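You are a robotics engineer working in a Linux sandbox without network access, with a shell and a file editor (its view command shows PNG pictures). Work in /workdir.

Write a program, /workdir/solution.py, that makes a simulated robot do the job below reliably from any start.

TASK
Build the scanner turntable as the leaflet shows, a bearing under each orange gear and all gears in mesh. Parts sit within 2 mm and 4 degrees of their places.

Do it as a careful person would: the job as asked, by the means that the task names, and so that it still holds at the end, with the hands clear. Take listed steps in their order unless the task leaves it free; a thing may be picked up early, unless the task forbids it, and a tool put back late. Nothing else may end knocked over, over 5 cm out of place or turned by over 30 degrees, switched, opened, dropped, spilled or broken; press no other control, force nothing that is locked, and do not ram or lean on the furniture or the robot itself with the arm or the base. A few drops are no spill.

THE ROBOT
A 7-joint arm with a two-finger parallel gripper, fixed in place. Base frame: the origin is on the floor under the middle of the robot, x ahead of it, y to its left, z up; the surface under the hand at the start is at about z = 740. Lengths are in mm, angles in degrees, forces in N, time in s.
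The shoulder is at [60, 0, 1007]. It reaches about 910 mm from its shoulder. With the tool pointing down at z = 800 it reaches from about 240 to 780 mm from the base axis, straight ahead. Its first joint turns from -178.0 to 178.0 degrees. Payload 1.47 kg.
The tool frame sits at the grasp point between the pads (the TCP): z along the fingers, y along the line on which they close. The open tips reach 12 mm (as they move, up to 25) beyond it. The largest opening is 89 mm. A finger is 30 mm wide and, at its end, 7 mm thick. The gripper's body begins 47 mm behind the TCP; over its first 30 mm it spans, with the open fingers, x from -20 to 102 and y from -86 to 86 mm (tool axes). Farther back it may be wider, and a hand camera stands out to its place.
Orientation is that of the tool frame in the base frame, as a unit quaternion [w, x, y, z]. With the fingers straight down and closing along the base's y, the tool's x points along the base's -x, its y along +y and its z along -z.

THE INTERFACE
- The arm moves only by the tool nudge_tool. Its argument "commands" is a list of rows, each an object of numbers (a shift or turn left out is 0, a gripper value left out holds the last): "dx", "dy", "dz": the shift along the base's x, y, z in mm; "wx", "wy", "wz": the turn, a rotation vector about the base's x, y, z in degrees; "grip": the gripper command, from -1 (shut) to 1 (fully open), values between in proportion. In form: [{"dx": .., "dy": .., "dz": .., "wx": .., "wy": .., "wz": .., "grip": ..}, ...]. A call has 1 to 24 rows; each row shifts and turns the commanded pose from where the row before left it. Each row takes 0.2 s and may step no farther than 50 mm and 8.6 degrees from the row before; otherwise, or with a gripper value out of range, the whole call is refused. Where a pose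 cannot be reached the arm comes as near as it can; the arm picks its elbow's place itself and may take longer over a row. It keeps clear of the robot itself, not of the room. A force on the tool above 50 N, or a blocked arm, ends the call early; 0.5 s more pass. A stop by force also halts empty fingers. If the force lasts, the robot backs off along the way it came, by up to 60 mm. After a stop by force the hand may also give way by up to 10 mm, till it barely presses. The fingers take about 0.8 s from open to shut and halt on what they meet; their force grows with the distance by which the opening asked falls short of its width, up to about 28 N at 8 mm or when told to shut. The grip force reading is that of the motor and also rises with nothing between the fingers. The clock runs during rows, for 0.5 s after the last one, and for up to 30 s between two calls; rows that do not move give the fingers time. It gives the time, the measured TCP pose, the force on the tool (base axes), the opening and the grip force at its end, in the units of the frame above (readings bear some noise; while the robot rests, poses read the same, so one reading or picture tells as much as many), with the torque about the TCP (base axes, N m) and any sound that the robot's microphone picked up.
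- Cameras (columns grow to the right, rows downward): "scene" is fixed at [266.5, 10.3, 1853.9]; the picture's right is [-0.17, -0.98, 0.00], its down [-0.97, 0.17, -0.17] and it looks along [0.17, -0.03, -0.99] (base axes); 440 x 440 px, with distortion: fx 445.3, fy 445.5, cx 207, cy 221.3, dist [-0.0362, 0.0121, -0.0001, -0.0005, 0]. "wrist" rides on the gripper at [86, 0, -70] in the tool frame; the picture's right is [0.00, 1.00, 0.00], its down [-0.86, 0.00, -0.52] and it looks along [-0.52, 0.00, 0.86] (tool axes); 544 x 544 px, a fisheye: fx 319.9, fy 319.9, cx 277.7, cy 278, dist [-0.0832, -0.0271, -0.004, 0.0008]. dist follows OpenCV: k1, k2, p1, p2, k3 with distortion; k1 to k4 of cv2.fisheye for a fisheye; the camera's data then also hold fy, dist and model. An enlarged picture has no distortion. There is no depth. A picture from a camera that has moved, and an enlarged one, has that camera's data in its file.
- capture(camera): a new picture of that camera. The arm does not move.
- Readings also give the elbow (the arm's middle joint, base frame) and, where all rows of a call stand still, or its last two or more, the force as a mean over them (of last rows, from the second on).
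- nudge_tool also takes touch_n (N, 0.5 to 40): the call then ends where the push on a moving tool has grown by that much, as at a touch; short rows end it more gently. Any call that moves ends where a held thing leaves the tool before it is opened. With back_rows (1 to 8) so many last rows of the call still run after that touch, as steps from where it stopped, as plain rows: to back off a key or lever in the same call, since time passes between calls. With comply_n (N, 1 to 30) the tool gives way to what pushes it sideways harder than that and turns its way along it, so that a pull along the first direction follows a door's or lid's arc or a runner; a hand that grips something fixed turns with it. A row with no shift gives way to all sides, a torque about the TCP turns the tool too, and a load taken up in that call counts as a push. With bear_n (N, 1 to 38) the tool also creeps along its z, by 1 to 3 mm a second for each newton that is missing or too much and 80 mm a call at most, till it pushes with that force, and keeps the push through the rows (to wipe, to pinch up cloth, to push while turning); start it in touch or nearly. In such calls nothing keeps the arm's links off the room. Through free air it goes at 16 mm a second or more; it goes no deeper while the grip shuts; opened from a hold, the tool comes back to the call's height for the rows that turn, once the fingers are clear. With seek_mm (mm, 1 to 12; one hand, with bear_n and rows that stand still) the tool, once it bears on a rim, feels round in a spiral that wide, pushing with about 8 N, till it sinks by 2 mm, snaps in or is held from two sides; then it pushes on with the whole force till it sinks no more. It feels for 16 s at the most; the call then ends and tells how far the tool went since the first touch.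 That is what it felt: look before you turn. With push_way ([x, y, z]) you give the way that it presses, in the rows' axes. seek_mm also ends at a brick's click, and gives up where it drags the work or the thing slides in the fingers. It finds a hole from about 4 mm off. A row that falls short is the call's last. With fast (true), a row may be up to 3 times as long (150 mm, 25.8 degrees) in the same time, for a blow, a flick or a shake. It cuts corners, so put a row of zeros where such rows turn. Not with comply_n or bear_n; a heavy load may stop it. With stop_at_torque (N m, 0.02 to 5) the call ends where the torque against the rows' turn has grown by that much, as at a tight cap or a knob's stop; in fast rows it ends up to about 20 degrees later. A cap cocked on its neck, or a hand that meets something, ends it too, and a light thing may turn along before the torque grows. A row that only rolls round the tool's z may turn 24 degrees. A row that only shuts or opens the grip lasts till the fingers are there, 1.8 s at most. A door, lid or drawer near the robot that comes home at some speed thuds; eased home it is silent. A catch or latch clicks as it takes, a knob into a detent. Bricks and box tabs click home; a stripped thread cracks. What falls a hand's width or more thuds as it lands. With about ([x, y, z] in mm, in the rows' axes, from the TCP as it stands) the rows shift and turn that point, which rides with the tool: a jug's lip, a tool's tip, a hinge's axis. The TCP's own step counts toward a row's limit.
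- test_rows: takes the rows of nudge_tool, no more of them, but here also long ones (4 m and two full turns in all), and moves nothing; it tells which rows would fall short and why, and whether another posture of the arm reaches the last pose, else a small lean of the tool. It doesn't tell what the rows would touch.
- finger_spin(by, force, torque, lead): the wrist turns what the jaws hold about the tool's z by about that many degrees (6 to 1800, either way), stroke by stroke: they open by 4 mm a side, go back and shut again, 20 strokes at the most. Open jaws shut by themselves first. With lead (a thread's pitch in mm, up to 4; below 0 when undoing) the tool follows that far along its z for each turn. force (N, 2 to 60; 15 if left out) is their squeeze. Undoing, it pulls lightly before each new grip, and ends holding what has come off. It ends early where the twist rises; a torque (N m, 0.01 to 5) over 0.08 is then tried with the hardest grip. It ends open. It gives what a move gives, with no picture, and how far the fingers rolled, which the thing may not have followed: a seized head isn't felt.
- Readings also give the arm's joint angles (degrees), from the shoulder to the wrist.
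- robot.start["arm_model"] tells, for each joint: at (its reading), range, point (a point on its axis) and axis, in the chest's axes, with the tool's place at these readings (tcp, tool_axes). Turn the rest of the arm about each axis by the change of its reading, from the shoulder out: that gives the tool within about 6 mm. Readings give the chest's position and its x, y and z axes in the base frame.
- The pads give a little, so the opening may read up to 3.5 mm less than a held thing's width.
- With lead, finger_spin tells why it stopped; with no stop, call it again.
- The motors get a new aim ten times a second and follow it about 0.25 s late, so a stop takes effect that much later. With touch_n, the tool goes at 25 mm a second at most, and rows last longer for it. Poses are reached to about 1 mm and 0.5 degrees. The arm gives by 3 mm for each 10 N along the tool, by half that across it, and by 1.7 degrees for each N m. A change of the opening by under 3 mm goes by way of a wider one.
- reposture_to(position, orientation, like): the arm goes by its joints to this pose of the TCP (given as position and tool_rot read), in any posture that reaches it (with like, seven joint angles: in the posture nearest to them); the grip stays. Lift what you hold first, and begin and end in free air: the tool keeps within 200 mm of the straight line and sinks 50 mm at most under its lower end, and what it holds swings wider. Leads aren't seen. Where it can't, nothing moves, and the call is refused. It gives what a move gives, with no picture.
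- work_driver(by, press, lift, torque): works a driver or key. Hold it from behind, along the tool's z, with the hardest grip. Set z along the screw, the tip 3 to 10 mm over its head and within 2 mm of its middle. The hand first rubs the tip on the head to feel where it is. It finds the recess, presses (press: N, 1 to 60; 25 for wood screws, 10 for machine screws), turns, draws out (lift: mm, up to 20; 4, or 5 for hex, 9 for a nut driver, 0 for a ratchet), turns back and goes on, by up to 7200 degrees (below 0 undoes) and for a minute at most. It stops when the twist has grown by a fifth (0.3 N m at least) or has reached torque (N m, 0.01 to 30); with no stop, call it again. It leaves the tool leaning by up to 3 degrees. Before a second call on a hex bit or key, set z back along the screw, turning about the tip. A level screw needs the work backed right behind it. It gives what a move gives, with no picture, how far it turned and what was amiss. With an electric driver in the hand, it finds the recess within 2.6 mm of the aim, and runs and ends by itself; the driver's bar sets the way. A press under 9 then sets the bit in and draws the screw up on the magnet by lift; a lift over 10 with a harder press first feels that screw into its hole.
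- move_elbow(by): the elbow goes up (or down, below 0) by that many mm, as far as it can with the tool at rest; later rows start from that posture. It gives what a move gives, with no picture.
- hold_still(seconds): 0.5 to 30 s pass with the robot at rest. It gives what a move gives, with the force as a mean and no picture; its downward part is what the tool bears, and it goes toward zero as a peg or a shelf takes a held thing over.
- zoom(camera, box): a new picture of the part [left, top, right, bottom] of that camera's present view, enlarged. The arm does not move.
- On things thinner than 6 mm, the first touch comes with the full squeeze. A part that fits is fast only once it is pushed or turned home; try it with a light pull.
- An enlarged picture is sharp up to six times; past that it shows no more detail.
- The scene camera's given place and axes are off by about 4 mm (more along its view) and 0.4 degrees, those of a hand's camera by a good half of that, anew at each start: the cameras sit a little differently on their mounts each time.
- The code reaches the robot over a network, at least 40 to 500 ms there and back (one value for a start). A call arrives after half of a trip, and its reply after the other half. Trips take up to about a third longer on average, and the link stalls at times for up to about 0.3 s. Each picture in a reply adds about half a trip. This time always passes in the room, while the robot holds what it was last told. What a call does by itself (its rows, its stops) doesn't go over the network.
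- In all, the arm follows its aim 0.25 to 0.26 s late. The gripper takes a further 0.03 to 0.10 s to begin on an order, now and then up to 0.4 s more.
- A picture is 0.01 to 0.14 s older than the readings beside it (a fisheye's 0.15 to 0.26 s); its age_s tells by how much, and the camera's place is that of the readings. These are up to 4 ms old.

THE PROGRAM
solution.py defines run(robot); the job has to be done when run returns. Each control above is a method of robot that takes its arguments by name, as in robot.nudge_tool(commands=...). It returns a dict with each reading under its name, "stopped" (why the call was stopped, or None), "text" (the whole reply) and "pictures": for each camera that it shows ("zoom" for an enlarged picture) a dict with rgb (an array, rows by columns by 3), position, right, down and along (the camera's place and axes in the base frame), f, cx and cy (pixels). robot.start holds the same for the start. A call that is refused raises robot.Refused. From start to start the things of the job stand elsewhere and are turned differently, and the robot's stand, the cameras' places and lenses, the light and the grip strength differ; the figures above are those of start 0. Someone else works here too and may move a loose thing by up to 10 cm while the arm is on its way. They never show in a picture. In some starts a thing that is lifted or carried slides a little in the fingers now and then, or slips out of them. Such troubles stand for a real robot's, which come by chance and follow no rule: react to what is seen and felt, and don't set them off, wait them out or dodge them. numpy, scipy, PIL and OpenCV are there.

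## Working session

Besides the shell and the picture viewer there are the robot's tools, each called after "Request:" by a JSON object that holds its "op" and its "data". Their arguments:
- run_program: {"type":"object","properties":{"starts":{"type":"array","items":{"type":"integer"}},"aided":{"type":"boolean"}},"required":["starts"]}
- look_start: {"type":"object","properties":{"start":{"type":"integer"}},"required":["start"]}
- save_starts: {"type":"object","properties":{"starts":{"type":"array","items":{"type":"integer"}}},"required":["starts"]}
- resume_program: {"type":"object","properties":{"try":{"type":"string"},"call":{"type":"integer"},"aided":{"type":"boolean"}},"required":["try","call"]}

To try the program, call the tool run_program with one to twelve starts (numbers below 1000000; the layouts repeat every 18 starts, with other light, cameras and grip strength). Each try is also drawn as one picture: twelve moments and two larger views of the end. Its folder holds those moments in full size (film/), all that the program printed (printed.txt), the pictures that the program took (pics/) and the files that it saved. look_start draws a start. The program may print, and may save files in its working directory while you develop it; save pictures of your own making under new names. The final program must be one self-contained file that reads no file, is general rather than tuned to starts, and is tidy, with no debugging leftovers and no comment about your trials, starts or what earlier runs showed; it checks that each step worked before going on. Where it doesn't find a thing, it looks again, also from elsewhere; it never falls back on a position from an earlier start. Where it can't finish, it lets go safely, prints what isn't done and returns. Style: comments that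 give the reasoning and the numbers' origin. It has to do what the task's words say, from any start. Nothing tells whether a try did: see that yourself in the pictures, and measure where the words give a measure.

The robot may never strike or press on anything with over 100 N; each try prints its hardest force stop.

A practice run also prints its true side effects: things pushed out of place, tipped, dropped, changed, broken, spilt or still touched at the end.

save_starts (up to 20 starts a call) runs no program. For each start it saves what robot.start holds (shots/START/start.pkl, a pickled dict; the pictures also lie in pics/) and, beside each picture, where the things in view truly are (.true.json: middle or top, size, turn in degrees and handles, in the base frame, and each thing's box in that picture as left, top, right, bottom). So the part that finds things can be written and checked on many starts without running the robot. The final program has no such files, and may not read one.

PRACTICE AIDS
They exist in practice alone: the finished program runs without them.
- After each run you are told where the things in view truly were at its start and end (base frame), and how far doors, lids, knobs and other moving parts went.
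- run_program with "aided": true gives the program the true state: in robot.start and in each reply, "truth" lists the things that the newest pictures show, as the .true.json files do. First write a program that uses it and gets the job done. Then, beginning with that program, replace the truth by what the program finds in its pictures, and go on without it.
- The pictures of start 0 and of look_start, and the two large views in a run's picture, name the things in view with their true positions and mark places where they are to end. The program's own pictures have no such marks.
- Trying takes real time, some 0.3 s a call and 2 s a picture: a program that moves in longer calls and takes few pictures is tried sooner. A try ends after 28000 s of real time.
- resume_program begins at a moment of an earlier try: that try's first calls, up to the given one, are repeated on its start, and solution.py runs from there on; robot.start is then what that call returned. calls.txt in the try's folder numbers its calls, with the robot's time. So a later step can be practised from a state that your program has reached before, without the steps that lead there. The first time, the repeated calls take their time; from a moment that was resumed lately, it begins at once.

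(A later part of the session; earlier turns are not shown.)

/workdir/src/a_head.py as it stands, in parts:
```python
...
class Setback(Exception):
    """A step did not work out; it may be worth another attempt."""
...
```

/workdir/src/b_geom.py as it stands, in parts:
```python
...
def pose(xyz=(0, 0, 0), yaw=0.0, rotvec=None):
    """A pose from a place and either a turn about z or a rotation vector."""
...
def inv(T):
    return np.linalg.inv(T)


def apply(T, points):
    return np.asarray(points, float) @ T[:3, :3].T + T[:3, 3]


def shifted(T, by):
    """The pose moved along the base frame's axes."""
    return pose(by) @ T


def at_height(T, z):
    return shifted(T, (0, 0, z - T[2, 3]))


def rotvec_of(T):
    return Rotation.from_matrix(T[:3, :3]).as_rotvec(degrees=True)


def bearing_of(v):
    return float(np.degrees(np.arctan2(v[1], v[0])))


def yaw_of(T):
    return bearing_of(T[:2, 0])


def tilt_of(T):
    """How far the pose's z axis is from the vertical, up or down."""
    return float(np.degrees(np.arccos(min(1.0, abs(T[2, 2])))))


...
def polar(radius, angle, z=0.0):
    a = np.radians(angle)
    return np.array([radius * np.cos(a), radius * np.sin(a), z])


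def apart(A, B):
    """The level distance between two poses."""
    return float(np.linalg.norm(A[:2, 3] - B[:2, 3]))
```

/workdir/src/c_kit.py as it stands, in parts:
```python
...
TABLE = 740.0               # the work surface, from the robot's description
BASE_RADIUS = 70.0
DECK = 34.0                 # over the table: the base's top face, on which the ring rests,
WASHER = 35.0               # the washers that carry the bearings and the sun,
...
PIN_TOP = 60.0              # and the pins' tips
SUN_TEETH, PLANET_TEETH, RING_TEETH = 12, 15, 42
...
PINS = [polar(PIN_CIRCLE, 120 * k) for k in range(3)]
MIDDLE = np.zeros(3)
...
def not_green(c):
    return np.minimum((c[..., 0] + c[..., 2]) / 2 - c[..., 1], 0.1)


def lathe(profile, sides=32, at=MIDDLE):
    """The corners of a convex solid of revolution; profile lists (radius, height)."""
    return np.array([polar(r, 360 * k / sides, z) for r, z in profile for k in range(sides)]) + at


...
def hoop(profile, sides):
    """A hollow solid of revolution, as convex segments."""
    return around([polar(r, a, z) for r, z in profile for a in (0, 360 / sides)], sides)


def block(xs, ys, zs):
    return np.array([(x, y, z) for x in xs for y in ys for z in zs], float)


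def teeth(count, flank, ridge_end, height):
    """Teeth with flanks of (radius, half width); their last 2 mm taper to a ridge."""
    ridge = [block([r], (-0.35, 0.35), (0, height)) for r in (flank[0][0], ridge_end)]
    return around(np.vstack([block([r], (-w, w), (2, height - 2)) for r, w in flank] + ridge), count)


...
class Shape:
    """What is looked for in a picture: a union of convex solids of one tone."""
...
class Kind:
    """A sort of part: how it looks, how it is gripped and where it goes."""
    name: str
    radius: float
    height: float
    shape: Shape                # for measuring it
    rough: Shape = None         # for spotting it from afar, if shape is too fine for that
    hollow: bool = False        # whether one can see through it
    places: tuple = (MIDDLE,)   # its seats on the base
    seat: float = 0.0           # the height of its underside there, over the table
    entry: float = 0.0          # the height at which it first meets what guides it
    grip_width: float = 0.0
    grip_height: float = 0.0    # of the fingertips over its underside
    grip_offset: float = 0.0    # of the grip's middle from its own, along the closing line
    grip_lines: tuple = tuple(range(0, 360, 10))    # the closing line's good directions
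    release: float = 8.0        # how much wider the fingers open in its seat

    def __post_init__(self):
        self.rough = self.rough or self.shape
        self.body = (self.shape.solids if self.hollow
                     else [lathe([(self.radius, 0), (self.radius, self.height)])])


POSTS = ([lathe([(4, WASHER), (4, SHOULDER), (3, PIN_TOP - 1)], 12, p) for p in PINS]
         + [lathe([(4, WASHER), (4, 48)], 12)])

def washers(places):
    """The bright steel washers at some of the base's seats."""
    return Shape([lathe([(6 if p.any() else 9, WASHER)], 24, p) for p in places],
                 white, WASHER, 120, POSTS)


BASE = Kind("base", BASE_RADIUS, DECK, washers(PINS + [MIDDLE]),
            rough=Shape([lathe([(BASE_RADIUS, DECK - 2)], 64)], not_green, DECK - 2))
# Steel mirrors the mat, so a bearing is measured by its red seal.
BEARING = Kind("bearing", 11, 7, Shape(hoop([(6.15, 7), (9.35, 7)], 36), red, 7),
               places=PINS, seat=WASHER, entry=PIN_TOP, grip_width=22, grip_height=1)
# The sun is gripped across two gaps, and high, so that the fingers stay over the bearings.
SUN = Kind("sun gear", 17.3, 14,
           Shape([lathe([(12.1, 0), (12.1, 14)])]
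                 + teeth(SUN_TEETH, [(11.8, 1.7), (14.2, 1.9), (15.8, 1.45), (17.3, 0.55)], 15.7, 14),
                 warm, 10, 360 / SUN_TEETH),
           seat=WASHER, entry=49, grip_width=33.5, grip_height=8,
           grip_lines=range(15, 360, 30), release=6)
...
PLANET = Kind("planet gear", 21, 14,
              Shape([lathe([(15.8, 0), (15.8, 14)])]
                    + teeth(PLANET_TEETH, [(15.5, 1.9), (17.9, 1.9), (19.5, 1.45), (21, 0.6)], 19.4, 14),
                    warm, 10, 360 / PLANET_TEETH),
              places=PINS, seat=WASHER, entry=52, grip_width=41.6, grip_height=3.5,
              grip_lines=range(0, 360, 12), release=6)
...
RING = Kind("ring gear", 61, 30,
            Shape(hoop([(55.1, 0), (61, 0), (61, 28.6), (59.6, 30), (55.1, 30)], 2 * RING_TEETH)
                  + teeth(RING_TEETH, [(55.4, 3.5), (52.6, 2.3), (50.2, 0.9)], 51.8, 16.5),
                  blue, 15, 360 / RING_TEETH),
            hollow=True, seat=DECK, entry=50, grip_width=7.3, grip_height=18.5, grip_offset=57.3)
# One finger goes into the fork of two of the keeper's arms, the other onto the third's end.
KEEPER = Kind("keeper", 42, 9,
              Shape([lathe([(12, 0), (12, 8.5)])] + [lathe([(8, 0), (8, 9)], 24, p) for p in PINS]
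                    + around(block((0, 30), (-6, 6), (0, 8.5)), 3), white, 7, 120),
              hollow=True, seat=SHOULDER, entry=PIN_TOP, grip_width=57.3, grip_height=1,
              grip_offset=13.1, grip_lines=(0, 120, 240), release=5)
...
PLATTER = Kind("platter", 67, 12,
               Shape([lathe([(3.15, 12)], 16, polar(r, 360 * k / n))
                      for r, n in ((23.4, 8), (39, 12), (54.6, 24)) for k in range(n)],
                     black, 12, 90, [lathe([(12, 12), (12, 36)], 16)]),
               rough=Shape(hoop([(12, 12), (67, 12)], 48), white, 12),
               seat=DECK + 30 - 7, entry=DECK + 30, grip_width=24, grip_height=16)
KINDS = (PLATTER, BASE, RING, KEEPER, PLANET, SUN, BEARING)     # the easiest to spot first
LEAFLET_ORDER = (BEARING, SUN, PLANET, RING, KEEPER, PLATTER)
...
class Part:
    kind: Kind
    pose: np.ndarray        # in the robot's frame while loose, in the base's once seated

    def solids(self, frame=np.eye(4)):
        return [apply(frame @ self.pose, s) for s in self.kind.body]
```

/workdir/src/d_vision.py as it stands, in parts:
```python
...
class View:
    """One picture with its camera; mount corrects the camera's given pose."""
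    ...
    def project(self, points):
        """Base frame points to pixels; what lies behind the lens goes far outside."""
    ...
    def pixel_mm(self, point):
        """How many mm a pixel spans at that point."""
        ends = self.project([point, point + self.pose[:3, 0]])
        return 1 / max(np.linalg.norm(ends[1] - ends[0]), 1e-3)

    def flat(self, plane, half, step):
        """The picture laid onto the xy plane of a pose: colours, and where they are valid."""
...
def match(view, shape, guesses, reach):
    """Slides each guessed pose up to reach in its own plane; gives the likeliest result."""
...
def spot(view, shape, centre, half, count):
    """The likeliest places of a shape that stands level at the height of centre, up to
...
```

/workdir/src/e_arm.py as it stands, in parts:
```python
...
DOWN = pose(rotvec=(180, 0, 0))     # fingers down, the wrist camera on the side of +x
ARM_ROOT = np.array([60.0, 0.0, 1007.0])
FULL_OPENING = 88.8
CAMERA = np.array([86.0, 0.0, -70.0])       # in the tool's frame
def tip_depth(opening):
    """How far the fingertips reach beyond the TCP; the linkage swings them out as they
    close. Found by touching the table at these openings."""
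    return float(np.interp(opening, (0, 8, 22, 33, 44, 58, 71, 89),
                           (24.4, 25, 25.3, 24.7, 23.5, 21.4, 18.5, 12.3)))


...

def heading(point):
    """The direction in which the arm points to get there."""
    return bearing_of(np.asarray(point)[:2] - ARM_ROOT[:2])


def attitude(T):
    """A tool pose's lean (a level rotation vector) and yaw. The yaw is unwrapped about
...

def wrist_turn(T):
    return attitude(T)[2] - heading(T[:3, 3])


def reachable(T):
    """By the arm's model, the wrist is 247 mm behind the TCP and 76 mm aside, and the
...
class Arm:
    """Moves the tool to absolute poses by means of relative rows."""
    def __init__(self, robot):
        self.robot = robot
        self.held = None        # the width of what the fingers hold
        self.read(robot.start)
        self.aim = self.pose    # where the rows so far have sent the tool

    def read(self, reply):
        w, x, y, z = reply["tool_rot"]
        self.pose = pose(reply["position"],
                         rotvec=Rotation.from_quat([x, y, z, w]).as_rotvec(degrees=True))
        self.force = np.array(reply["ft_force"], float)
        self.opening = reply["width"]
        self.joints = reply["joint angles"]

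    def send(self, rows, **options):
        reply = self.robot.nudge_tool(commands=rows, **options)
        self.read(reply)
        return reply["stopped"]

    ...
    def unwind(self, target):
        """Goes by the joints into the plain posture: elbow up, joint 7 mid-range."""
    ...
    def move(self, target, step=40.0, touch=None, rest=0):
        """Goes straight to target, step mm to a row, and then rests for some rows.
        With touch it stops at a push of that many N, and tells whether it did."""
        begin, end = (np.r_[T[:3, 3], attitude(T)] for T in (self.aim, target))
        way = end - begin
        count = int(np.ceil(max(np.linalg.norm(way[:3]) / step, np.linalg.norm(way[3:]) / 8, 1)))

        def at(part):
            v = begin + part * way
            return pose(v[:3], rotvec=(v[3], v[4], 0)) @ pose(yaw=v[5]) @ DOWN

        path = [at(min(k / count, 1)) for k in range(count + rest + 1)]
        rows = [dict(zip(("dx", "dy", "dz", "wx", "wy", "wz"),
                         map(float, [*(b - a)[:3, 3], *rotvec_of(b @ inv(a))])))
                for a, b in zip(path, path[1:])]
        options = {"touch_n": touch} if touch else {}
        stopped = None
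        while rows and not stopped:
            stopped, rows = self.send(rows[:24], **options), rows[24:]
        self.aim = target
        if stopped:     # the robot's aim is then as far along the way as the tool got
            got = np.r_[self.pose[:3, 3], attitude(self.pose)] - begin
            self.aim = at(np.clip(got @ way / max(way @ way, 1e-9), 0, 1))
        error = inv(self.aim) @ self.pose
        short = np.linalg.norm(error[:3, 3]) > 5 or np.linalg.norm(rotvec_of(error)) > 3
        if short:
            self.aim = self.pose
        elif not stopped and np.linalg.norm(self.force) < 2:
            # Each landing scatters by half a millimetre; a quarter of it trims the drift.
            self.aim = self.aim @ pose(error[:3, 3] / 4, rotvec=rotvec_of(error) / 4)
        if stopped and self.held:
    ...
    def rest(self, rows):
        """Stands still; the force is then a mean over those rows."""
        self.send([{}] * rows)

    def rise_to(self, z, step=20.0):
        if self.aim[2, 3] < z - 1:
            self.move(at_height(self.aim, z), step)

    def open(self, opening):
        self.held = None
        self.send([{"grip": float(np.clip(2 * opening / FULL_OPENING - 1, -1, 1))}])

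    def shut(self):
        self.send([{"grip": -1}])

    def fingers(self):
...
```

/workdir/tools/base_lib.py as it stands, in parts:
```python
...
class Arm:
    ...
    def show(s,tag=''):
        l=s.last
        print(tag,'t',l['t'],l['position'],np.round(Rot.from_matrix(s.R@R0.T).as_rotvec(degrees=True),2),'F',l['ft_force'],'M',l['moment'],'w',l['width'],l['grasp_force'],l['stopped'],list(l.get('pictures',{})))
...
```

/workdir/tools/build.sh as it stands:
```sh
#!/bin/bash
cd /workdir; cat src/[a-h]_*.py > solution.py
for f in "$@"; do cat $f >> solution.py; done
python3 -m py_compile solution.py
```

View /workdir/view/m.png

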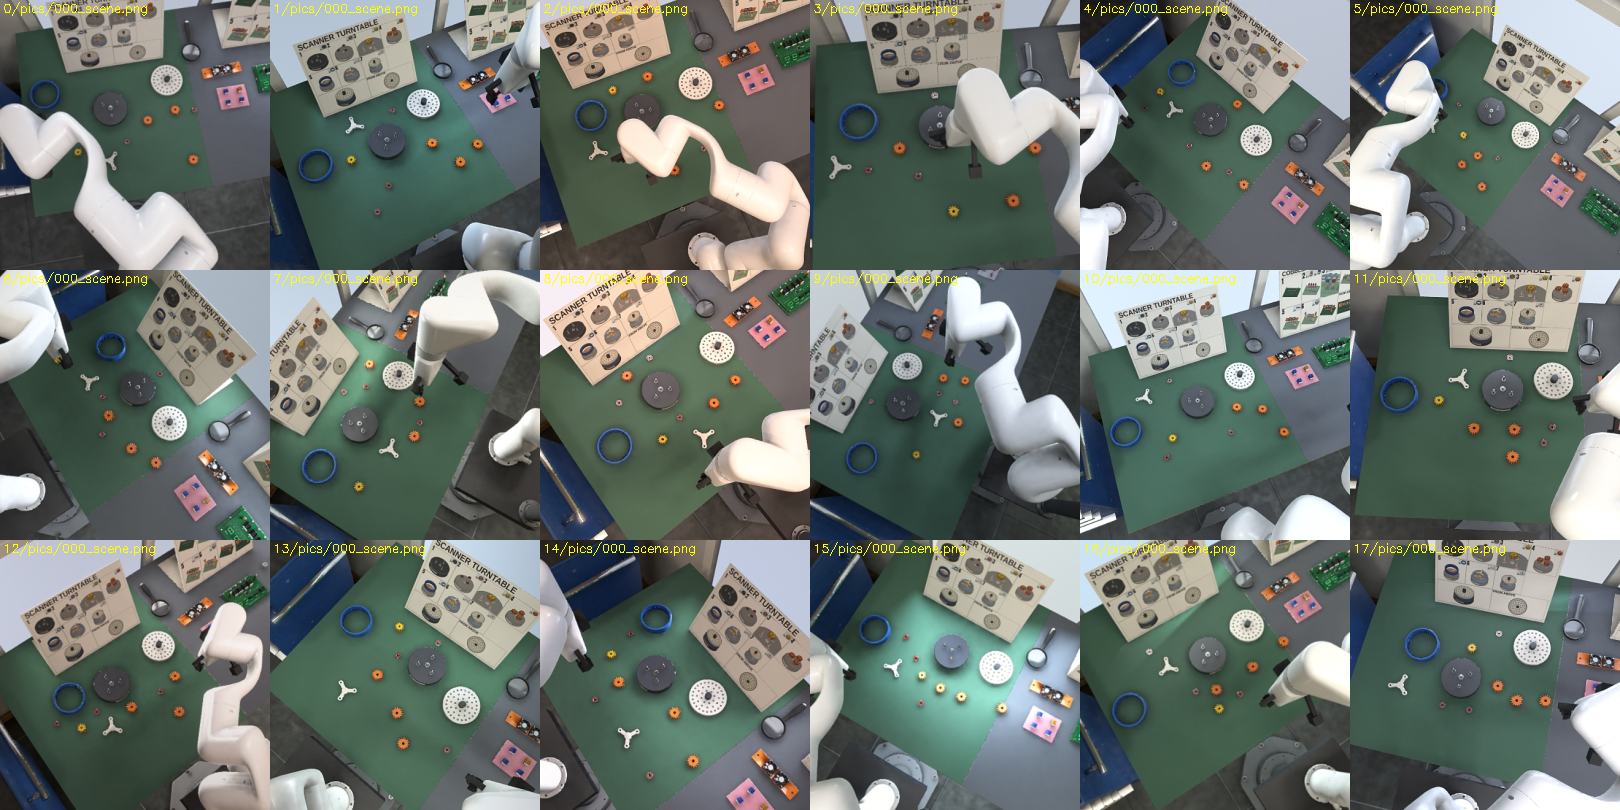

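```bash
cd /workdir && python3 - <<'E'
import re
p='src/e_arm.py'; s=open(p).read()
s=s.replace('''def wrist_turn(T):''','''def blend(A, B, part):
    """The tool pose that lies that part of the straight way from A to B."""
    v = np.r_[A[:3, 3], attitude(A)] * (1 - part) + np.r_[B[:3, 3], attitude(B)] * part
    return pose(v[:3], rotvec=(v[3], v[4], 0)) @ pose(yaw=v[5]) @ DOWN


def wrist_turn(T):''')
s=s.replace('''        begin, end = (np.r_[T[:3, 3], attitude(T)] for T in (self.aim, target))
''','''        origin = self.aim
        begin, end = (np.r_[T[:3, 3], attitude(T)] for T in (origin, target))
''')
s=s.replace('''
        def at(part):
            v = begin + part * way
            return pose(v[:3], rotvec=(v[3], v[4], 0)) @ pose(yaw=v[5]) @ DOWN

        path = [at(min(k / count, 1)) for k in range(count + rest + 1)]''','''        path = [blend(origin, target, min(k / count, 1)) for k in range(count + rest + 1)]''')
s=s.replace("self.aim = at(np.clip(got @ way / max(way @ way, 1e-9), 0, 1))","self.aim = blend(origin, target, np.clip(got @ way / max(way @ way, 1e-9), 0, 1))")
s=s.replace('''def heading(point):''','''def hand_points(opening):
    """Points on the hand's underside, in the tool's frame: the fingers' edges, and the
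    knuckles and camera block that the robot's description gives."""
    tip, pad = tip_depth(opening), opening / 2
    fingers = [block(np.linspace(-15, 15, 7), (-pad - out, pad + out), [tip - up])
               for out, up in ((0, 0), (7, 0), (14, 18), (30, 40))]
    return np.vstack(fingers + [block((-20, 10, 40), (-86, -43, 0, 43, 86), [-47]),
                                block((70, 102), (-25, 0, 25), [-47])])


def heading(point):''')
open(p,'w').write(s)

p='src/c_kit.py'; s=open(p).read()
s=s.replace('''    hollow: bool = False        # whether one can see through it
''','''    hollow: bool = False        # whether one can see through it
    drums: tuple = ()           # the room it takes: (inner radius, outer radius, height)
''')
s=s.replace('''        self.rough = self.rough or self.shape
''','''        self.rough = self.rough or self.shape
        self.drums = self.drums or ((-np.inf, self.radius, self.height),)
''')
s=s.replace('''            hollow=True, seat=DECK, entry=50, grip_width=7.3, grip_height=18.5, grip_offset=57.3)''','''            hollow=True, drums=((55.1, 61, 30), (50.2, 61, 16.5)), seat=DECK, entry=50,
            grip_width=7.3, grip_height=18.5, grip_offset=57.3)''')
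s=s.replace('''               rough=Shape(hoop([(12, 12), (67, 12)], 48), white, 12),
''','''               rough=Shape(hoop([(12, 12), (67, 12)], 48), white, 12),
               drums=((-np.inf, 67, 12), (-np.inf, 12, 36)),
''')
s=s.replace("KINDS = (PLATTER, BASE, RING, KEEPER, PLANET, SUN, BEARING) ","KINDS = (PLATTER, BASE, RING, KEEPER, BEARING, SUN, PLANET) ")
s=s.replace('''    pose: np.ndarray        # in the robot's frame while loose, in the base's once seated
''','''    pose: np.ndarray        # in the frame of what carries it: robot, tool or turntable
''')
s=s.rstrip('\n')+'''

    def drums(self, frame=np.eye(4)):
        x, y, z = (frame @ self.pose)[:3, 3]
        return [(x, y, inner, outer, z + top) for inner, outer, top in self.kind.drums]

'''
open(p,'w').write(s)
E
cat > src/f_eyes.py <<'E'

# ---------------------------------------------------------------------- the cameras

LEVEL = (3, 3, 0.01, 0.01, 0.01, 5)     # the slack of a thing that keeps to its plane
FREE = (5, 5, 5, 5, 5, 5)
CONVINCING = 0.55       # a share of outline between the right thing's (0.8) and another's (0.3)


def sight(view, shape, guess, reach, hiders=()):
    """The pose of a shape within reach of a guess, or None if it isn't there.

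    One picture tells depth and tilt less well than the rest, so the guess's plane is
    kept unless the shape is clearly out of it."""
    start, _ = match(view, shape, [guess @ turn for turn in shape.turns(2)], reach)
    free, share = fit(view, [shape], start, FREE, hiders)
    if share < CONVINCING:
        return None
    # The change of depth that would move the rim by a pixel, and the tilt that would.
    pixel = view.pixel_mm(free[:3, 3]) / shape.extent
    depth = pixel * np.linalg.norm(free[:3, 3] - view.pose[:3, 3])
    off = inv(start) @ free
    if abs(off[2, 3]) > max(1.2, depth) or tilt_of(off) > max(2, 3 * np.degrees(pixel)):
        return free
    return fit(view, [shape], start, LEVEL, hiders)[0]


class Eyes:
    def __init__(self, robot, arm):
        self.robot, self.arm = robot, arm
        self.lenses = {name: View(picture) for name, picture in robot.start["pictures"].items()}
        self.on_hand = inv(arm.pose) @ self.lenses["wrist"].given
        self.mounts = {name: np.eye(4) for name in self.lenses}

    def look(self, camera):
        return View(self.robot.capture(camera=camera)["pictures"][camera], self.mounts[camera])

    def closeup(self, T, radius, height, camera="wrist"):
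        """An enlarged picture of an upright cylinder at the pose T."""
        lens = self.lenses[camera]
        if camera == "wrist":
            lens.pose = self.arm.pose @ self.on_hand
        rays = apply(inv(lens.pose) @ T, lathe([(radius, 0), (radius, height)]))
        slopes = np.clip(rays[:, :2] / np.maximum(rays[:, 2:], 1), -1.0, 1.0)
        middle = (slopes.max(axis=0) + slopes.min(axis=0)) / 2
        # No narrower than a sixth of the picture: past that there is no more detail.
        half = max(np.ptp(slopes, axis=0).max(), lens.size / 6 / lens.lens["f"]) / 2
        xs, ys = np.clip([middle - half, middle + half], -1.2, 1.2).T
        u, v = lens.project(apply(lens.pose, block(xs, ys, [1]))).T
        # The robot undistorts the box's corners, so ask for the box inside the window's.
        left, top = np.clip([max(u[0], u[1]), max(v[0], v[2])], 0, lens.size - 20)
        right, bottom = np.clip([min(u[2], u[3]), min(v[1], v[3])], [left + 20, top + 20], lens.size)
        reply = self.robot.zoom(camera=camera, box=[int(c) for c in (left, top, right, bottom)])
        return View(reply["pictures"]["zoom"], self.mounts[camera])

    def adjust_mount(self, sightings):
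        """Corrects the wrist camera's mount so that several sightings, (view, pose), of
        the platter agree with each other and lie on the table. Tells whether they do."""
        rim = lathe([(50, 0)], 4)

        def misses(x):
            mount, platter = pose(x[:3], rotvec=x[3:6]), pose((x[6], x[7], TABLE), rotvec=x[8:])
            return np.ravel([apply(view.given @ mount @ inv(view.pose) @ T, rim) - apply(platter, rim)
                             for view, T in sightings])

        # The given mount is good to about 2.5 mm and 0.25 degrees, a sighting to 0.3 mm.
        first = sightings[0][1]
        x = least_squares(lambda x: np.r_[misses(x) / 0.3, x[:3] / 2.5, x[3:6] / 0.25],
                          np.r_[np.zeros(6), first[:2, 3], rotvec_of(first)]).x
        agreed = abs(misses(x)).max() < 1.5
        if agreed:
            self.mounts["wrist"] = pose(x[:3], rotvec=x[3:6])
        return agreed

E
cat > src/g_bench.py <<'E'

# -------------------------------------------------------------------- the turntable

class Turntable(Part):
    """The base with what is seated on it so far."""

    def __init__(self):
        super().__init__(BASE, np.eye(4))
        self.parts = []

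    def seated(self, *kinds):
        return [part for part in self.parts if part.kind in kinds]

    def drums(self, frame=np.eye(4)):
        posts = [(*apply(self.pose, p)[:2], -np.inf, 4, TABLE + PIN_TOP) for p in PINS]
        shaft = (*self.pose[:2, 3], -np.inf, 4, TABLE + SUN.entry)
        return [*super().drums(), *posts, shaft,
                *(drum for part in self.parts for drum in part.drums(self.pose))]

    def bodies(self, but=None):
        return [s for part in self.parts if part is not but and part.kind is not BEARING
                for s in part.solids(self.pose)]

    def landmarks(self):
        """What shows at the four posts (gears, seals, bare washers), the most numerous first."""
        def bare(place, parts):
            return all(apart(pose(place), part.pose) > 5 for part in parts)

        def group(parts, screens):
            shape, seat = parts[0].kind.shape, parts[0].kind.seat
            return Shape([apply(part.pose, s) for part in parts for s in part.kind.shape.solids],
                         shape.tone, seat + shape.face, 360,
                         POSTS + [s for part in screens for s in part.solids()])

        gears = self.seated(SUN, PLANET)
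        seals = [part for part in self.seated(BEARING) if bare(part.pose[:3, 3], gears)]
        washers = [Part(kind, pose(place + (0, 0, WASHER)))
                   for kind in WASHERS for place in kind.places if bare(place, self.parts)]
        groups = [(gears, self.seated(RING, KEEPER)), (seals, gears), (washers, self.parts)]
        return [group(*g) for g in sorted(groups, key=lambda g: -len(g[0])) if g[0]]

    def seats(self, kind, place):
        """The poses on the base in which a part fits at that place, its teeth in mesh."""
        period, turn = kind.shape.period, 0.0
        if kind is PLANET:
            # Where a sun tooth points at the pin, the planet turns a gap to it; from there
            # the two roll against each other in the ratio of their teeth.
            ray, sun = bearing_of(place), yaw_of(self.seated(SUN)[0].pose)
            turn = ray + 180 + period / 2 - (sun - ray) * SUN_TEETH / PLANET_TEETH
        elif kind is RING:
            # The same with each planet's outer teeth; the three answers are averaged.
            turns = [ray + period / 2 + (yaw_of(planet.pose) - ray) * PLANET_TEETH / RING_TEETH
                     for planet in self.seated(PLANET) for ray in [bearing_of(planet.pose[:2, 3])]]
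            turn = bearing_of(sum(polar(1, t * RING_TEETH) for t in turns)) / RING_TEETH
        elif kind is not KEEPER:
            period = 5      # any turn will do
        if kind is PLATTER:
            place = self.seated(RING)[0].pose[:3, 3]        # the ring has a little play
        return [pose((*place[:2], kind.seat), turn + t) for t in np.arange(0, 359, period)]

    def measure(self, view, hiders=()):
        """Updates the base's pose, which pushes may have shifted, and the turn of each
        gear. Tells whether the landmarks were found."""
        start, _ = match(view, self.landmarks()[0], [self.pose], 6)
        self.pose, share = max((fit(view, self.landmarks(), T, LEVEL, hiders)
                                for T in (self.pose, start)), key=lambda f: f[1])
        for gear in self.seated(SUN, PLANET):
            shape, guess = gear.kind.shape, self.pose @ gear.pose
            T, fits = max((fit(view, [shape], guess @ turn, LEVEL, [*hiders, *self.bodies(gear)])
                           for turn in shape.turns(3)), key=lambda f: f[1])
            if fits > CONVINCING:
                gear.pose = pose(gear.pose[:3, 3], yaw_of(inv(self.pose) @ T))
        self.pose, share = fit(view, self.landmarks(), self.pose, LEVEL, hiders)
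        return share > CONVINCING


# ------------------------------------------------------------------------ the bench

FIELD = np.array([520.0, 50.0, TABLE])      # the middle of the area that the arm can work,
FIELD_HALF, FIELD_STEP = 560, 4             # half its side, and the grid of its map
LOOKOUT_HEIGHT = 1050.0                     # the hand is then higher than the leaflet
HEADROOM = 14.0                             # between what is carried and what it passes over


class Bench:
    """Knows where things are, looks for what is missing and keeps the hand off the rest."""

    def __init__(self, arm, eyes):
        self.arm, self.eyes = arm, eyes
        self.turntable = Turntable()
        self.lying = []         # the things whose place is known, the turntable among them
        self.carried = None
        self.mat = self.room = None
        self.map_mat(eyes.lenses["scene"])

    # ---- finding things

    def of_kind(self, kind):
        return [part for part in self.lying if part.kind is kind]

    def missing(self, kind):
        in_hand = self.carried is not None and self.carried.kind is kind
        return len(kind.places) - len(self.of_kind(kind) + self.turntable.seated(kind)) - in_hand

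    def map_mat(self, view):
        """Where the green mat shows, nothing stands. Gaps of a part's size are filled in;
        room is then the distance to the mat's visible border, negative beyond it."""
        colours, valid = view.flat(pose(FIELD), FIELD_HALF, FIELD_STEP)
        green = cv2.medianBlur(np.uint8(valid & (not_green(colours) < -0.12)), 5)
        self.mat = green if self.mat is None else self.mat | green

        def depth(mask):
            return cv2.distanceTransform(np.uint8(mask), cv2.DIST_L2, 5) * FIELD_STEP

        filled = depth(depth(self.mat == 0) <= 100) > 100
        self.room = depth(filled) - depth(~filled)

    def examine(self, kind, guess, reach, camera="wrist"):
        """Takes a close-up; gives the pose of such a thing near the guess, or None."""
        view = self.eyes.closeup(guess, kind.radius + reach, kind.height, camera)
        shape = self.turntable.landmarks()[0] if kind is BASE else kind.shape
        if kind.rough is not shape:
            guess, reach = match(view, kind.rough, [guess], reach)[0], 10
        return sight(view, shape, guess, reach, self.hand() if camera == "wrist" else ())

    def search(self, camera, kinds):
        """Looks for missing things of these kinds in one picture."""
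        view = self.eyes.look(camera)
        if camera == "scene":
            self.map_mat(view)

        def new(T):
            known = [part.pose for part in self.lying]
            known += [self.turntable.pose @ part.pose for part in self.turntable.parts
                      if self.turntable in self.lying]
            return all(apart(T, other) > 15 for other in known)

        for kind in filter(self.missing, kinds):
            for guess, score in spot(view, kind.rough, FIELD, FIELD_HALF, len(kind.places) + 5):
                if self.missing(kind) and score > 0.3 and new(guess) and self.room_at(guess[:3, 3]) > -80:
                    T = self.examine(kind, guess, 12, camera)
                    if T is not None and new(T):
                        part = self.turntable if kind is BASE else Part(kind, T)
                        part.pose = pose((*T[:2, 3], TABLE), yaw_of(T))
                        self.lying.append(part)

    def survey(self, kinds, first=False):
        """Looks from more and more places until no thing of these kinds is missing."""
        # The scene camera sees most with the arm swung away from it.
        aside = -55 if self.eyes.lenses["scene"].pose[1, 3] > 0 else 55
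        for camera, radius, angle in (("scene", 420, aside), ("wrist", 560, 10), ("wrist", 560, 40),
                                      ("wrist", 560, -20), ("scene", 420, -aside), ("wrist", 400, 0)):
            if any(map(self.missing, kinds)):
                lookout = at_height(pose(ARM_ROOT + polar(radius, angle), angle), LOOKOUT_HEIGHT) @ DOWN
                if first:
                    self.arm.unwind(lookout)
                    first = False
                self.travel(lookout)
                self.search(camera, kinds)

    # ---- keeping clear

    def hand(self):
        """The fingers and what they hold, as solids that hide things."""
        return self.arm.fingers() + (self.carried.solids(self.arm.pose) if self.carried else [])

    def room_at(self, points):
        cells = (np.atleast_2d(points)[:, :2] - FIELD[:2] + FIELD_HALF) / FIELD_STEP
        col, row = np.clip(np.round(cells), 0, len(self.room) - 1).astype(int).T
        return self.room[row, col]

    def elbow_room(self, T):
        """How far the hand stays from whatever stands beyond the visible mat. The nearest
        such thing is the leaflet, which leans back by 1 in 3."""
        points = apply(T, hand_points(40))
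        points = points[points[:, 2] > T[2, 3]]
        return float(np.min(self.room_at(points) + (points[:, 2] - TABLE) / 3))

    def gaps(self, T, opening, but=None):
        """The hand's distance from each thing on the mat."""
        x, y, inner, outer, top = np.array([d for part in self.lying if part is not but
                                            for d in part.drums()] + [(0, 0, -np.inf, np.inf, TABLE)]).T
        p = apply(T, hand_points(opening))
        r = np.hypot(p[:, :1] - x, p[:, 1:2] - y)
        return np.max([inner - r, r - outer, p[:, 2:] - top], axis=0).min(axis=0)

    def choose(self, poses, opening, but=None):
        """The tool pose with the most room and the least twist, or None if none will do."""
        best, lowest = None, np.inf
        for T in filter(reachable, poses):
            gaps = self.gaps(T, opening, but)
            cost = (np.sum(np.maximum(5 - gaps, 0) ** 2) + max(25 - self.elbow_room(T), 0) / 3
                    + abs(wrist_turn(T)) / 40 + abs(wrist_turn(T) - wrist_turn(self.arm.aim)) / 60)
            if gaps.min() > -0.5 and cost < lowest:
                best, lowest = T, cost
        return best

    def drawn_in(self, T):
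        """The pose, drawn towards the robot until it is in reach and has room."""
        for _ in range(15):
            if (reachable(T) and self.elbow_room(T) > 25) or apart(T, pose(ARM_ROOT)) < 400:
                break
            T = shifted(T, polar(-20, heading(T[:3, 3])))
        return T

    def travel(self, target):
        """Goes up, across and down to target, and lets the arm settle for a picture."""
        arm, route = self.arm, [target]
        if apart(arm.aim, target) > 12 or abs(attitude(arm.aim) - attitude(target)).max() > 25:
            lows = np.vstack([hand_points(arm.opening), *(self.carried.solids() if self.carried else [])])
            hang = max(-(lows @ T[2, :3]).min() for T in (arm.aim, target))
            top = max([TABLE + PIN_TOP] + [d[-1] for part in self.lying for d in part.drums()])
            up, over = (at_height(T, max(T[2, 3], top + HEADROOM + hang)) for T in (arm.aim, target))
            room = [self.elbow_room(blend(up, over, part)) for part in np.linspace(0, 1, 13)]
            route = [up, over, target]
            if min(room) < min(25, room[0] - 3, room[-1] - 3):
                # The camera would sweep near the leaflet: turn it closer to the robot.
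                route[1:1] = [shifted(T, polar(-np.clip(apart(T, pose(ARM_ROOT)) - 400, 0, 130),
                                               heading(T[:3, 3]))) for T in (up, over)]
        for T in route[:-1]:
            if min(np.abs(T - arm.aim).max(), np.abs(T - target).max()) > 0.5:
                arm.move(T, 30)
        arm.move(target, 30, rest=2)

E
cat > src/h_build.py <<'E'

# -------------------------------------------------------------------------- the job

ATTEMPTS = 6        # for each part
SPREAD = 16.0       # how much wider than a part the fingers come down around it


def grasps(part, lean):
    """The tool poses that grip a part, leaning about the closing line by that much."""
    kind = part.kind
    # A leaning finger reaches deepest at one corner; a round part is taken near it.
    corner = 0.0 if kind.hollow else -np.clip(lean, -9, 9)
    height = kind.grip_height + (15 - abs(corner)) * abs(np.sin(np.radians(lean)))
    hand = DOWN @ pose(rotvec=(0, lean, 0)) @ inv(pose((corner, 0, tip_depth(kind.grip_width))))
    return [part.pose @ pose(polar(kind.grip_offset, line, height), line + side) @ hand
            for line in kind.grip_lines for side in (90, -90)]


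class Builder:
    def __init__(self, robot):
        self.arm = Arm(robot)
        self.eyes = Eyes(robot, self.arm)
        self.bench = Bench(self.arm, self.eyes)
        self.turntable = self.bench.turntable
        self.source = None      # where the carried part was picked up

    def build(self):
        self.bench.survey(KINDS, True)
        self.persist(self.calibrate)
        for kind in LEAFLET_ORDER:
            for place in kind.places:
                self.persist(self.mount, kind, place)
                print(f"The {kind.name} is in its place.")

    def persist(self, step, *arguments):
        for attempts_left in reversed(range(ATTEMPTS)):
            try:
                return step(*arguments)
            except Setback as setback:
                if not attempts_left:
                    raise
                print(f"Trying again: {setback}.")
                self.empty_hand()

    # ---- looking

    def find(self, kind):
        """A loose thing of that kind; if none is known, it is searched for."""
        if not self.bench.of_kind(kind):
            self.bench.search("wrist", [kind])
        if not self.bench.of_kind(kind):
            self.bench.survey([kind])
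        if not self.bench.of_kind(kind):
            raise Setback(f"no {kind.name} is to be seen")
        return min(self.bench.of_kind(kind), key=lambda part: apart(part.pose, self.arm.pose))

    def lose(self, part):
        self.bench.lying.remove(part)
        self.bench.search("wrist", [part.kind])
        return Setback(f"the {part.kind.name} is not where it was")

    def calibrate(self):
        """Measures the wrist camera's mount by looking at the platter from all round."""
        platter, sightings = self.find(PLATTER), []
        ahead = heading(platter.pose[:3, 3])
        for turn, height in ((-135, 120), (-45, 100), (45, 120), (135, 100)):
            above = pose(platter.pose[:3, 3] + (0, 0, height), ahead + turn) @ DOWN
            self.bench.travel(self.bench.drawn_in(above))
            view = self.eyes.closeup(platter.pose, PLATTER.radius + 10, PLATTER.height)
            guess, _ = match(view, PLATTER.rough, [platter.pose], 30)
            guess, _ = match(view, PLATTER.shape, [guess], 8)
            T, share = fit(view, [PLATTER.shape], guess, FREE, self.arm.fingers())
            if share < CONVINCING:
                raise self.lose(platter)
            platter.pose = pose((*T[:2, 3], TABLE), yaw_of(T))
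            sightings.append((view, T))
        if not self.eyes.adjust_mount(sightings):
            raise Setback("the platter moved while the camera was being checked")

    def measure_turntable(self):
        view = self.eyes.closeup(self.turntable.pose @ pose((0, 0, DECK)),
                                 RING.radius if self.turntable.seated(PLANET) else 48, 20)
        known = self.turntable.pose
        if self.turntable.measure(view, self.bench.hand()):
            return view
        self.turntable.pose = known
        return None

    def overlook(self):
        """Brings the camera over the turntable's middle and measures it from there."""
        for _ in range(3):
            middle, T = self.find(BASE).pose[:3, 3], self.arm.aim
            T = pose(T[:3, 3], heading(middle) + np.clip(wrist_turn(T), -140, 140) - attitude(T)[2]) @ shifted(T, -T[:3, 3])
            lows = np.vstack([hand_points(self.arm.opening), *(self.bench.carried.solids() if self.bench.carried else [])])
            T = at_height(shifted(T, middle - apply(T, CAMERA)), TABLE + 80 - (lows @ T[2, :3]).min())
            self.bench.travel(self.bench.drawn_in(T))
            view = self.measure_turntable()
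            if view:
                return view
            self.bench.lying.remove(self.turntable)
        raise Setback("the turntable cannot be measured")

    # ---- handling

    def mount(self, kind, place):
        self.pick(self.find(kind))
        try:
            self.insert(place)
        except Slipped as setback:
            print(f"Looking where it fell: {setback}.")
        self.empty_hand()
        self.inspect(kind, place)

    def plan_grasp(self, part):
        """An upright grasp with room to spare if there is one, else a tighter or leaning one."""
        for lean in range(0, 31, 6):
            for spread in (SPREAD, 6):
                opening = part.kind.grip_width + spread
                poses = [T for signed in {lean, -lean} for T in grasps(part, signed)]
                grasp = self.bench.choose(poses, opening, but=part)
                if grasp is not None:
                    return grasp, opening
        raise Setback(f"the hand cannot get at the {part.kind.name}")

    def pick(self, part):
        arm, bench, kind = self.arm, self.bench, part.kind
        above = max(drum[-1] for drum in kind.drums) - kind.grip_height + 20
        grasp, opening = self.plan_grasp(part)
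        for _ in range(4):      # until it lies right under the hand
            bench.travel(shifted(grasp, (0, 0, above)))
            seen = bench.examine(kind, part.pose, 20)
            if seen is None:
                raise self.lose(part)
            part.pose = seen
            grasp, opening = self.plan_grasp(part)
            if apart(grasp, arm.pose) < 5 and abs(wrist_turn(grasp) - wrist_turn(arm.pose)) < 20:
                break
        bench.travel(shifted(grasp, (0, 0, above - 12)))
        arm.open(opening)
        if arm.move(grasp, 3, touch=4) and arm.pose[2, 3] > grasp[2, 3] + 2:
            raise Setback(f"a finger met something beside the {kind.name}")
        arm.shut()
        if abs(arm.opening - kind.grip_width) > 3:
            raise Setback(f"the fingers closed to {arm.opening:.0f} mm, not on the {kind.name}")
        arm.held = arm.opening
        bench.lying.remove(part)
        bench.carried, self.source = Part(kind, inv(arm.pose) @ part.pose), part.pose

    def plan_seating(self, place):
        part = self.bench.carried
        poses = [self.turntable.pose @ seat @ inv(part.pose)
                 for seat in self.turntable.seats(part.kind, place)]
        target = self.bench.choose(poses, self.arm.opening + part.kind.release)
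        if target is None:
            raise Setback(f"the {part.kind.name} cannot be seated as it is held")
        return target

    def line_up(self, place):
        """Holds the part over its seat and measures both; gives the tool pose that joins them."""
        arm, part, kind = self.arm, self.bench.carried, self.bench.carried.kind
        above = max(PIN_TOP, kind.entry) + HEADROOM - kind.seat
        self.find(BASE)
        if kind is PLATTER:     # from right above, it hides the whole turntable
            self.overlook()
        target = self.plan_seating(place)
        for _ in range(4):
            self.bench.travel(shifted(target, (0, 0, above)))
            if kind is not PLATTER and not self.measure_turntable():
                self.overlook()
                self.bench.travel(shifted(self.plan_seating(place), (0, 0, above)))
            guess = arm.pose @ part.pose
            view = self.eyes.closeup(guess, kind.radius + 12, kind.height)
            alike = self.turntable.bodies() if kind is PLANET else []
            seen = sight(view, kind.shape, guess, 12, arm.fingers() + alike)
            if seen is None:
                raise Setback(f"the {kind.name} cannot be made out in the fingers")
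            part.pose = inv(arm.pose) @ seen
            target = self.plan_seating(place)
            if apart(target, arm.pose) < 8 and abs(wrist_turn(target) - wrist_turn(arm.pose)) < 20:
                break
        return target

    def insert(self, place):
        arm, kind = self.arm, self.bench.carried.kind
        for _ in range(3):
            target = self.line_up(place)
            entry = shifted(target, (0, 0, kind.entry - kind.seat + 3))
            self.bench.travel(at_height(target, arm.aim[2, 3] - 6))
            if not arm.move(entry, 4, touch=4):
                arm.move(shifted(target, (0, 0, -1)), 1.2, touch=6)
            proud = arm.pose[2, 3] - target[2, 3]
            if proud < 1.5:
                arm.open(arm.opening + kind.release)
                self.bench.carried = None
                return
            arm.rise_to(entry[2, 3], 5)
        raise Setback(f"the {kind.name} sticks {proud:.0f} mm above its seat")

    def inspect(self, kind, place):
        """Checks that the part sits in its seat, and enters it as seated."""
        turntable = self.turntable
        part = Part(kind, turntable.seats(kind, place)[0])
        turntable.parts.append(part)
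        view = self.overlook() if kind is not PLATTER else self.eyes.closeup(turntable.pose @ part.pose, 70, 12)
        turntable.parts.remove(part)
        seat = turntable.pose @ part.pose
        hiders = [] if kind in (KEEPER, PLATTER, RING) else turntable.bodies() + [apply(turntable.pose, s) for s in POSTS]
        seen = sight(view, kind.shape, seat, 3, self.arm.fingers() + hiders)
        if seen is None or np.linalg.norm((seen - seat)[:3, 3]) > 2 or tilt_of(seen) > 4:
            if seen is not None:
                self.bench.lying.append(Part(kind, seen))
            raise Setback(f"the {kind.name} is not in its seat")
        seen = inv(turntable.pose) @ seen
        part.pose = pose((*(seen if kind is RING else part.pose)[:2, 3], kind.seat), yaw_of(seen))
        turntable.parts.append(part)

    def empty_hand(self):
        """Puts back what the hand still holds, and lifts the fingers clear."""
        arm, bench = self.arm, self.bench
        if arm.held:
            part = bench.carried
            target = self.source @ inv(part.pose)
            bench.travel(shifted(target, (0, 0, 25)))
            arm.move(shifted(target, (0, 0, -3)), 2, touch=3)
            bench.lying.append(Part(part.kind, self.source))
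            arm.open(arm.opening + 8)
        elif arm.squeezing:
            arm.open(arm.opening + 8)
        bench.carried = None
        arm.rise_to(TABLE + 110, 10)
        arm.open(FULL_OPENING)

    def withdraw(self):
        self.empty_hand()
        self.arm.rise_to(TABLE + 180)

    def undone(self):
        return [kind.name for kind in LEAFLET_ORDER
                for _ in kind.places[len(self.turntable.seated(kind)):]]


def run(robot):
    builder = Builder(robot)
    for stage in (builder.build, builder.withdraw):
        try:
            stage()
        except (Setback, robot.Refused) as trouble:
            print(f"Stopped: {trouble}.")
    undone = builder.undone()
    print("Not done: " + ", ".join(undone) + "." if undone else "The turntable is built.")
E
python3 - <<'E'
p='src/c_kit.py'; s=open(p).read()
a=s.index('def washers(places):'); b=s.index('# Steel mirrors the mat')
s=s[:a].rstrip('\n')+'''
BASE = Kind("base", BASE_RADIUS, DECK,
            Shape([lathe([(BASE_RADIUS, DECK - 2)], 64)], not_green, DECK - 2))
WASHERS = [Kind("washer", radius, 0, Shape([lathe([(radius, 0)], 24)], white, 0),
                places=places, seat=WASHER) for radius, places in ((6, PINS), (9, [MIDDLE]))]
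'''+s[b:]
open(p,'w').write(s)
p='src/e_arm.py'; s=open(p).read()
s=s.replace('''        self.held = None        # the width of what the fingers hold
''','''        self.held = None        # the width of what the fingers hold
        self.squeezing = False
''')
s=s.replace('''        self.held = None
        self.send([{"grip": float''','''        self.held, self.squeezing = None, False
        self.send([{"grip": float''')
s=s.replace('''    def shut(self):
''','''    def shut(self):
        self.squeezing = True
''')
open(p,'w').write(s)
E
cat > tools/dev_log.py <<'E'


# ======================= DEV HOOKS =======================
import pickle as _pk, time as _tm, traceback as _tb
_LOG=open('log.txt','w'); _N=[0]; _FITS=[]; _T=[0.0]
def _log(*a):
    _LOG.write(f'[{_N[0]:3d} {_T[0]:5.0f}] '+' '.join(str(x) for x in a)+'\n'); _LOG.flush()
def _p(T): return 'None' if T is None else f'({T[0,3]:.2f},{T[1,3]:.2f},{T[2,3]:.2f}) y{yaw_of(T):.1f} t{tilt_of(T):.1f}'
def _sn(s):
    for k in KINDS:
        if k.shape is s: return k.name
    return s.tone.__name__
_print=print
def print(*a):
    _log('PRINT',*a)
    if not str(a[0]).endswith('in its place.'): _print(*a)
_fit0=fit
def fit(view,shapes,start,slack,hiders=(),**k):
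    T,sh=_fit0(view,shapes,start,slack,hiders,**k)
    _log('   fit',view.lens.get('n'),'+'.join(_sn(s) for s in shapes),'F' if slack is FREE else 'L',_p(T),f'{sh:.2f}',f'#{len(_FITS)}')
    _FITS.append(dict(n=view.lens.get('n'),cam=view.pose,shapes=[(None if _sn(s)!=s.tone.__name__ else [np.float32(x) for x in s.solids],_sn(s),s.face,s.period,[np.float32(x) for x in s.screens]) for s in shapes],start=start,T=T,slack=slack,hiders=[np.float32(x) for x in hiders],share=sh))
    return T,sh
def _wrap(cls,name,show=lambda r:''):
    f=getattr(cls,name)
    def g(self,*a,**k):
        _log('>',name,*[getattr(x,'name',None) or getattr(getattr(x,'kind',None),'name','') or (x if isinstance(x,str) else '') for x in a])
        r=f(self,*a,**k)
        s=show(r)
        if s: _log('<',name,s)
        return r
    setattr(cls,name,g)
for _n in ('calibrate','overlook','pick','insert','inspect','empty_hand'):
    if hasattr(Builder,_n): _wrap(Builder,_n)
_wrap(Builder,'line_up',_p); _wrap(Bench,'search'); _wrap(Bench,'examine',_p)
_am=Eyes.adjust_mount
def _adj(self,s):
    r=_am(self,s); m=self.mounts['wrist']; _log('mount',r,m[:3,3].round(2),rotvec_of(m).round(2))
    for v,T in s: _log('    ',_p(v.given@m@inv(v.pose)@T))
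    return r
Eyes.adjust_mount=_adj
class _R:
    def __init__(s,r): s._r=r; s.start=r.start; s.Refused=r.Refused
    def __getattr__(s,n):
        f=getattr(s._r,n)
        def g(**k):
            _N[0]+=1
            try: r=f(**k)
            except s._r.Refused as e: _log('REFUSED',n,e); raise
            for p in (r.get('pictures') or {}).values(): p['n']=_N[0]
            if 't' in r: _T[0]=r['t']
            if 'position' in r:
                c=k.get('commands',[])
                extra={a:b for a,b in r.items() if 'sound' in a or 'hear' in a}
                _log('  ',n[:5],len(c),{a:b for a,b in k.items() if a not in('commands','position','orientation','like')} or '',r['position'],'F',r['ft_force'],'M',r['moment'],'w',r['width'],'j7',r['joint angles'][6],r['stopped'] or '',extra or '')
            if r.get('truth') and n=='zoom':
                for t in r['truth']: _log('      truth',t['name'],t['centre'],t['yaw'],t['tilt'])
            return r
        return g
_run0=run
def run(robot):
    t=_tm.process_time()
    try: _run0(_R(robot))
    except Exception: _log(_tb.format_exc()); _print(_tb.format_exc()[-900:])
    finally:
        _pk.dump(_FITS,open('fits.pkl','wb')); _print('calls',_N[0],'t',_T[0],'cpu',round(_tm.process_time()-t))
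E
bash tools/build.sh tools/dev_log.py
```

```text
(no output)
```

Request:
{"op": "run_program", "data": {"starts": [0], "aided": true}}

```text
start 0: the program ran to its end; ended at 495 s after 331 calls; force stops 0; side effects: none; picture: runs/011_start0/film.png
truly, at the start (base frame, mm): turntable base middle [569.0, 20.0, 770.0], turned 88.0 degrees; ball bearing middle [507.0, 290.0, 743.0], turned 14.0 degrees; planet gear middle [308.0, -276.0, 747.0], turned -132.0 degrees; ball bearing middle [511.0, -325.0, 743.0], turned 72.0 degrees; planet gear middle [524.0, -244.0, 747.0], turned 104.0 degrees; ball bearing middle [425.0, -25.0, 743.0], turned -30.0 degrees; planet gear middle [499.0, -124.0, 747.0], turned 174.0 degrees; sun gear middle [416.0, 179.0, 747.0], turned 13.0 degrees; ring gear middle [676.0, 279.0, 755.0], turned 176.0 degrees; gear keeper middle [362.0, 63.0, 744.0], turned -13.0 degrees; turntable platter middle [658.0, -235.0, 758.0], turned 20.0 degrees
truly, at the end (base frame, mm): turntable base middle [576.0, 33.0, 770.0], turned 87.0 degrees; turntable platter middle [577.0, 32.0, 814.0], turned 47.0 degrees; leaflet middle [859.0, -30.0, 873.0], turned -90.0 degrees
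Trying again: the sun gear sticks 11 mm above its seat.
Trying again: the sun gear sticks 11 mm above its seat.
The turntable is built.
calls 331 t 494.6 cpu 19
```

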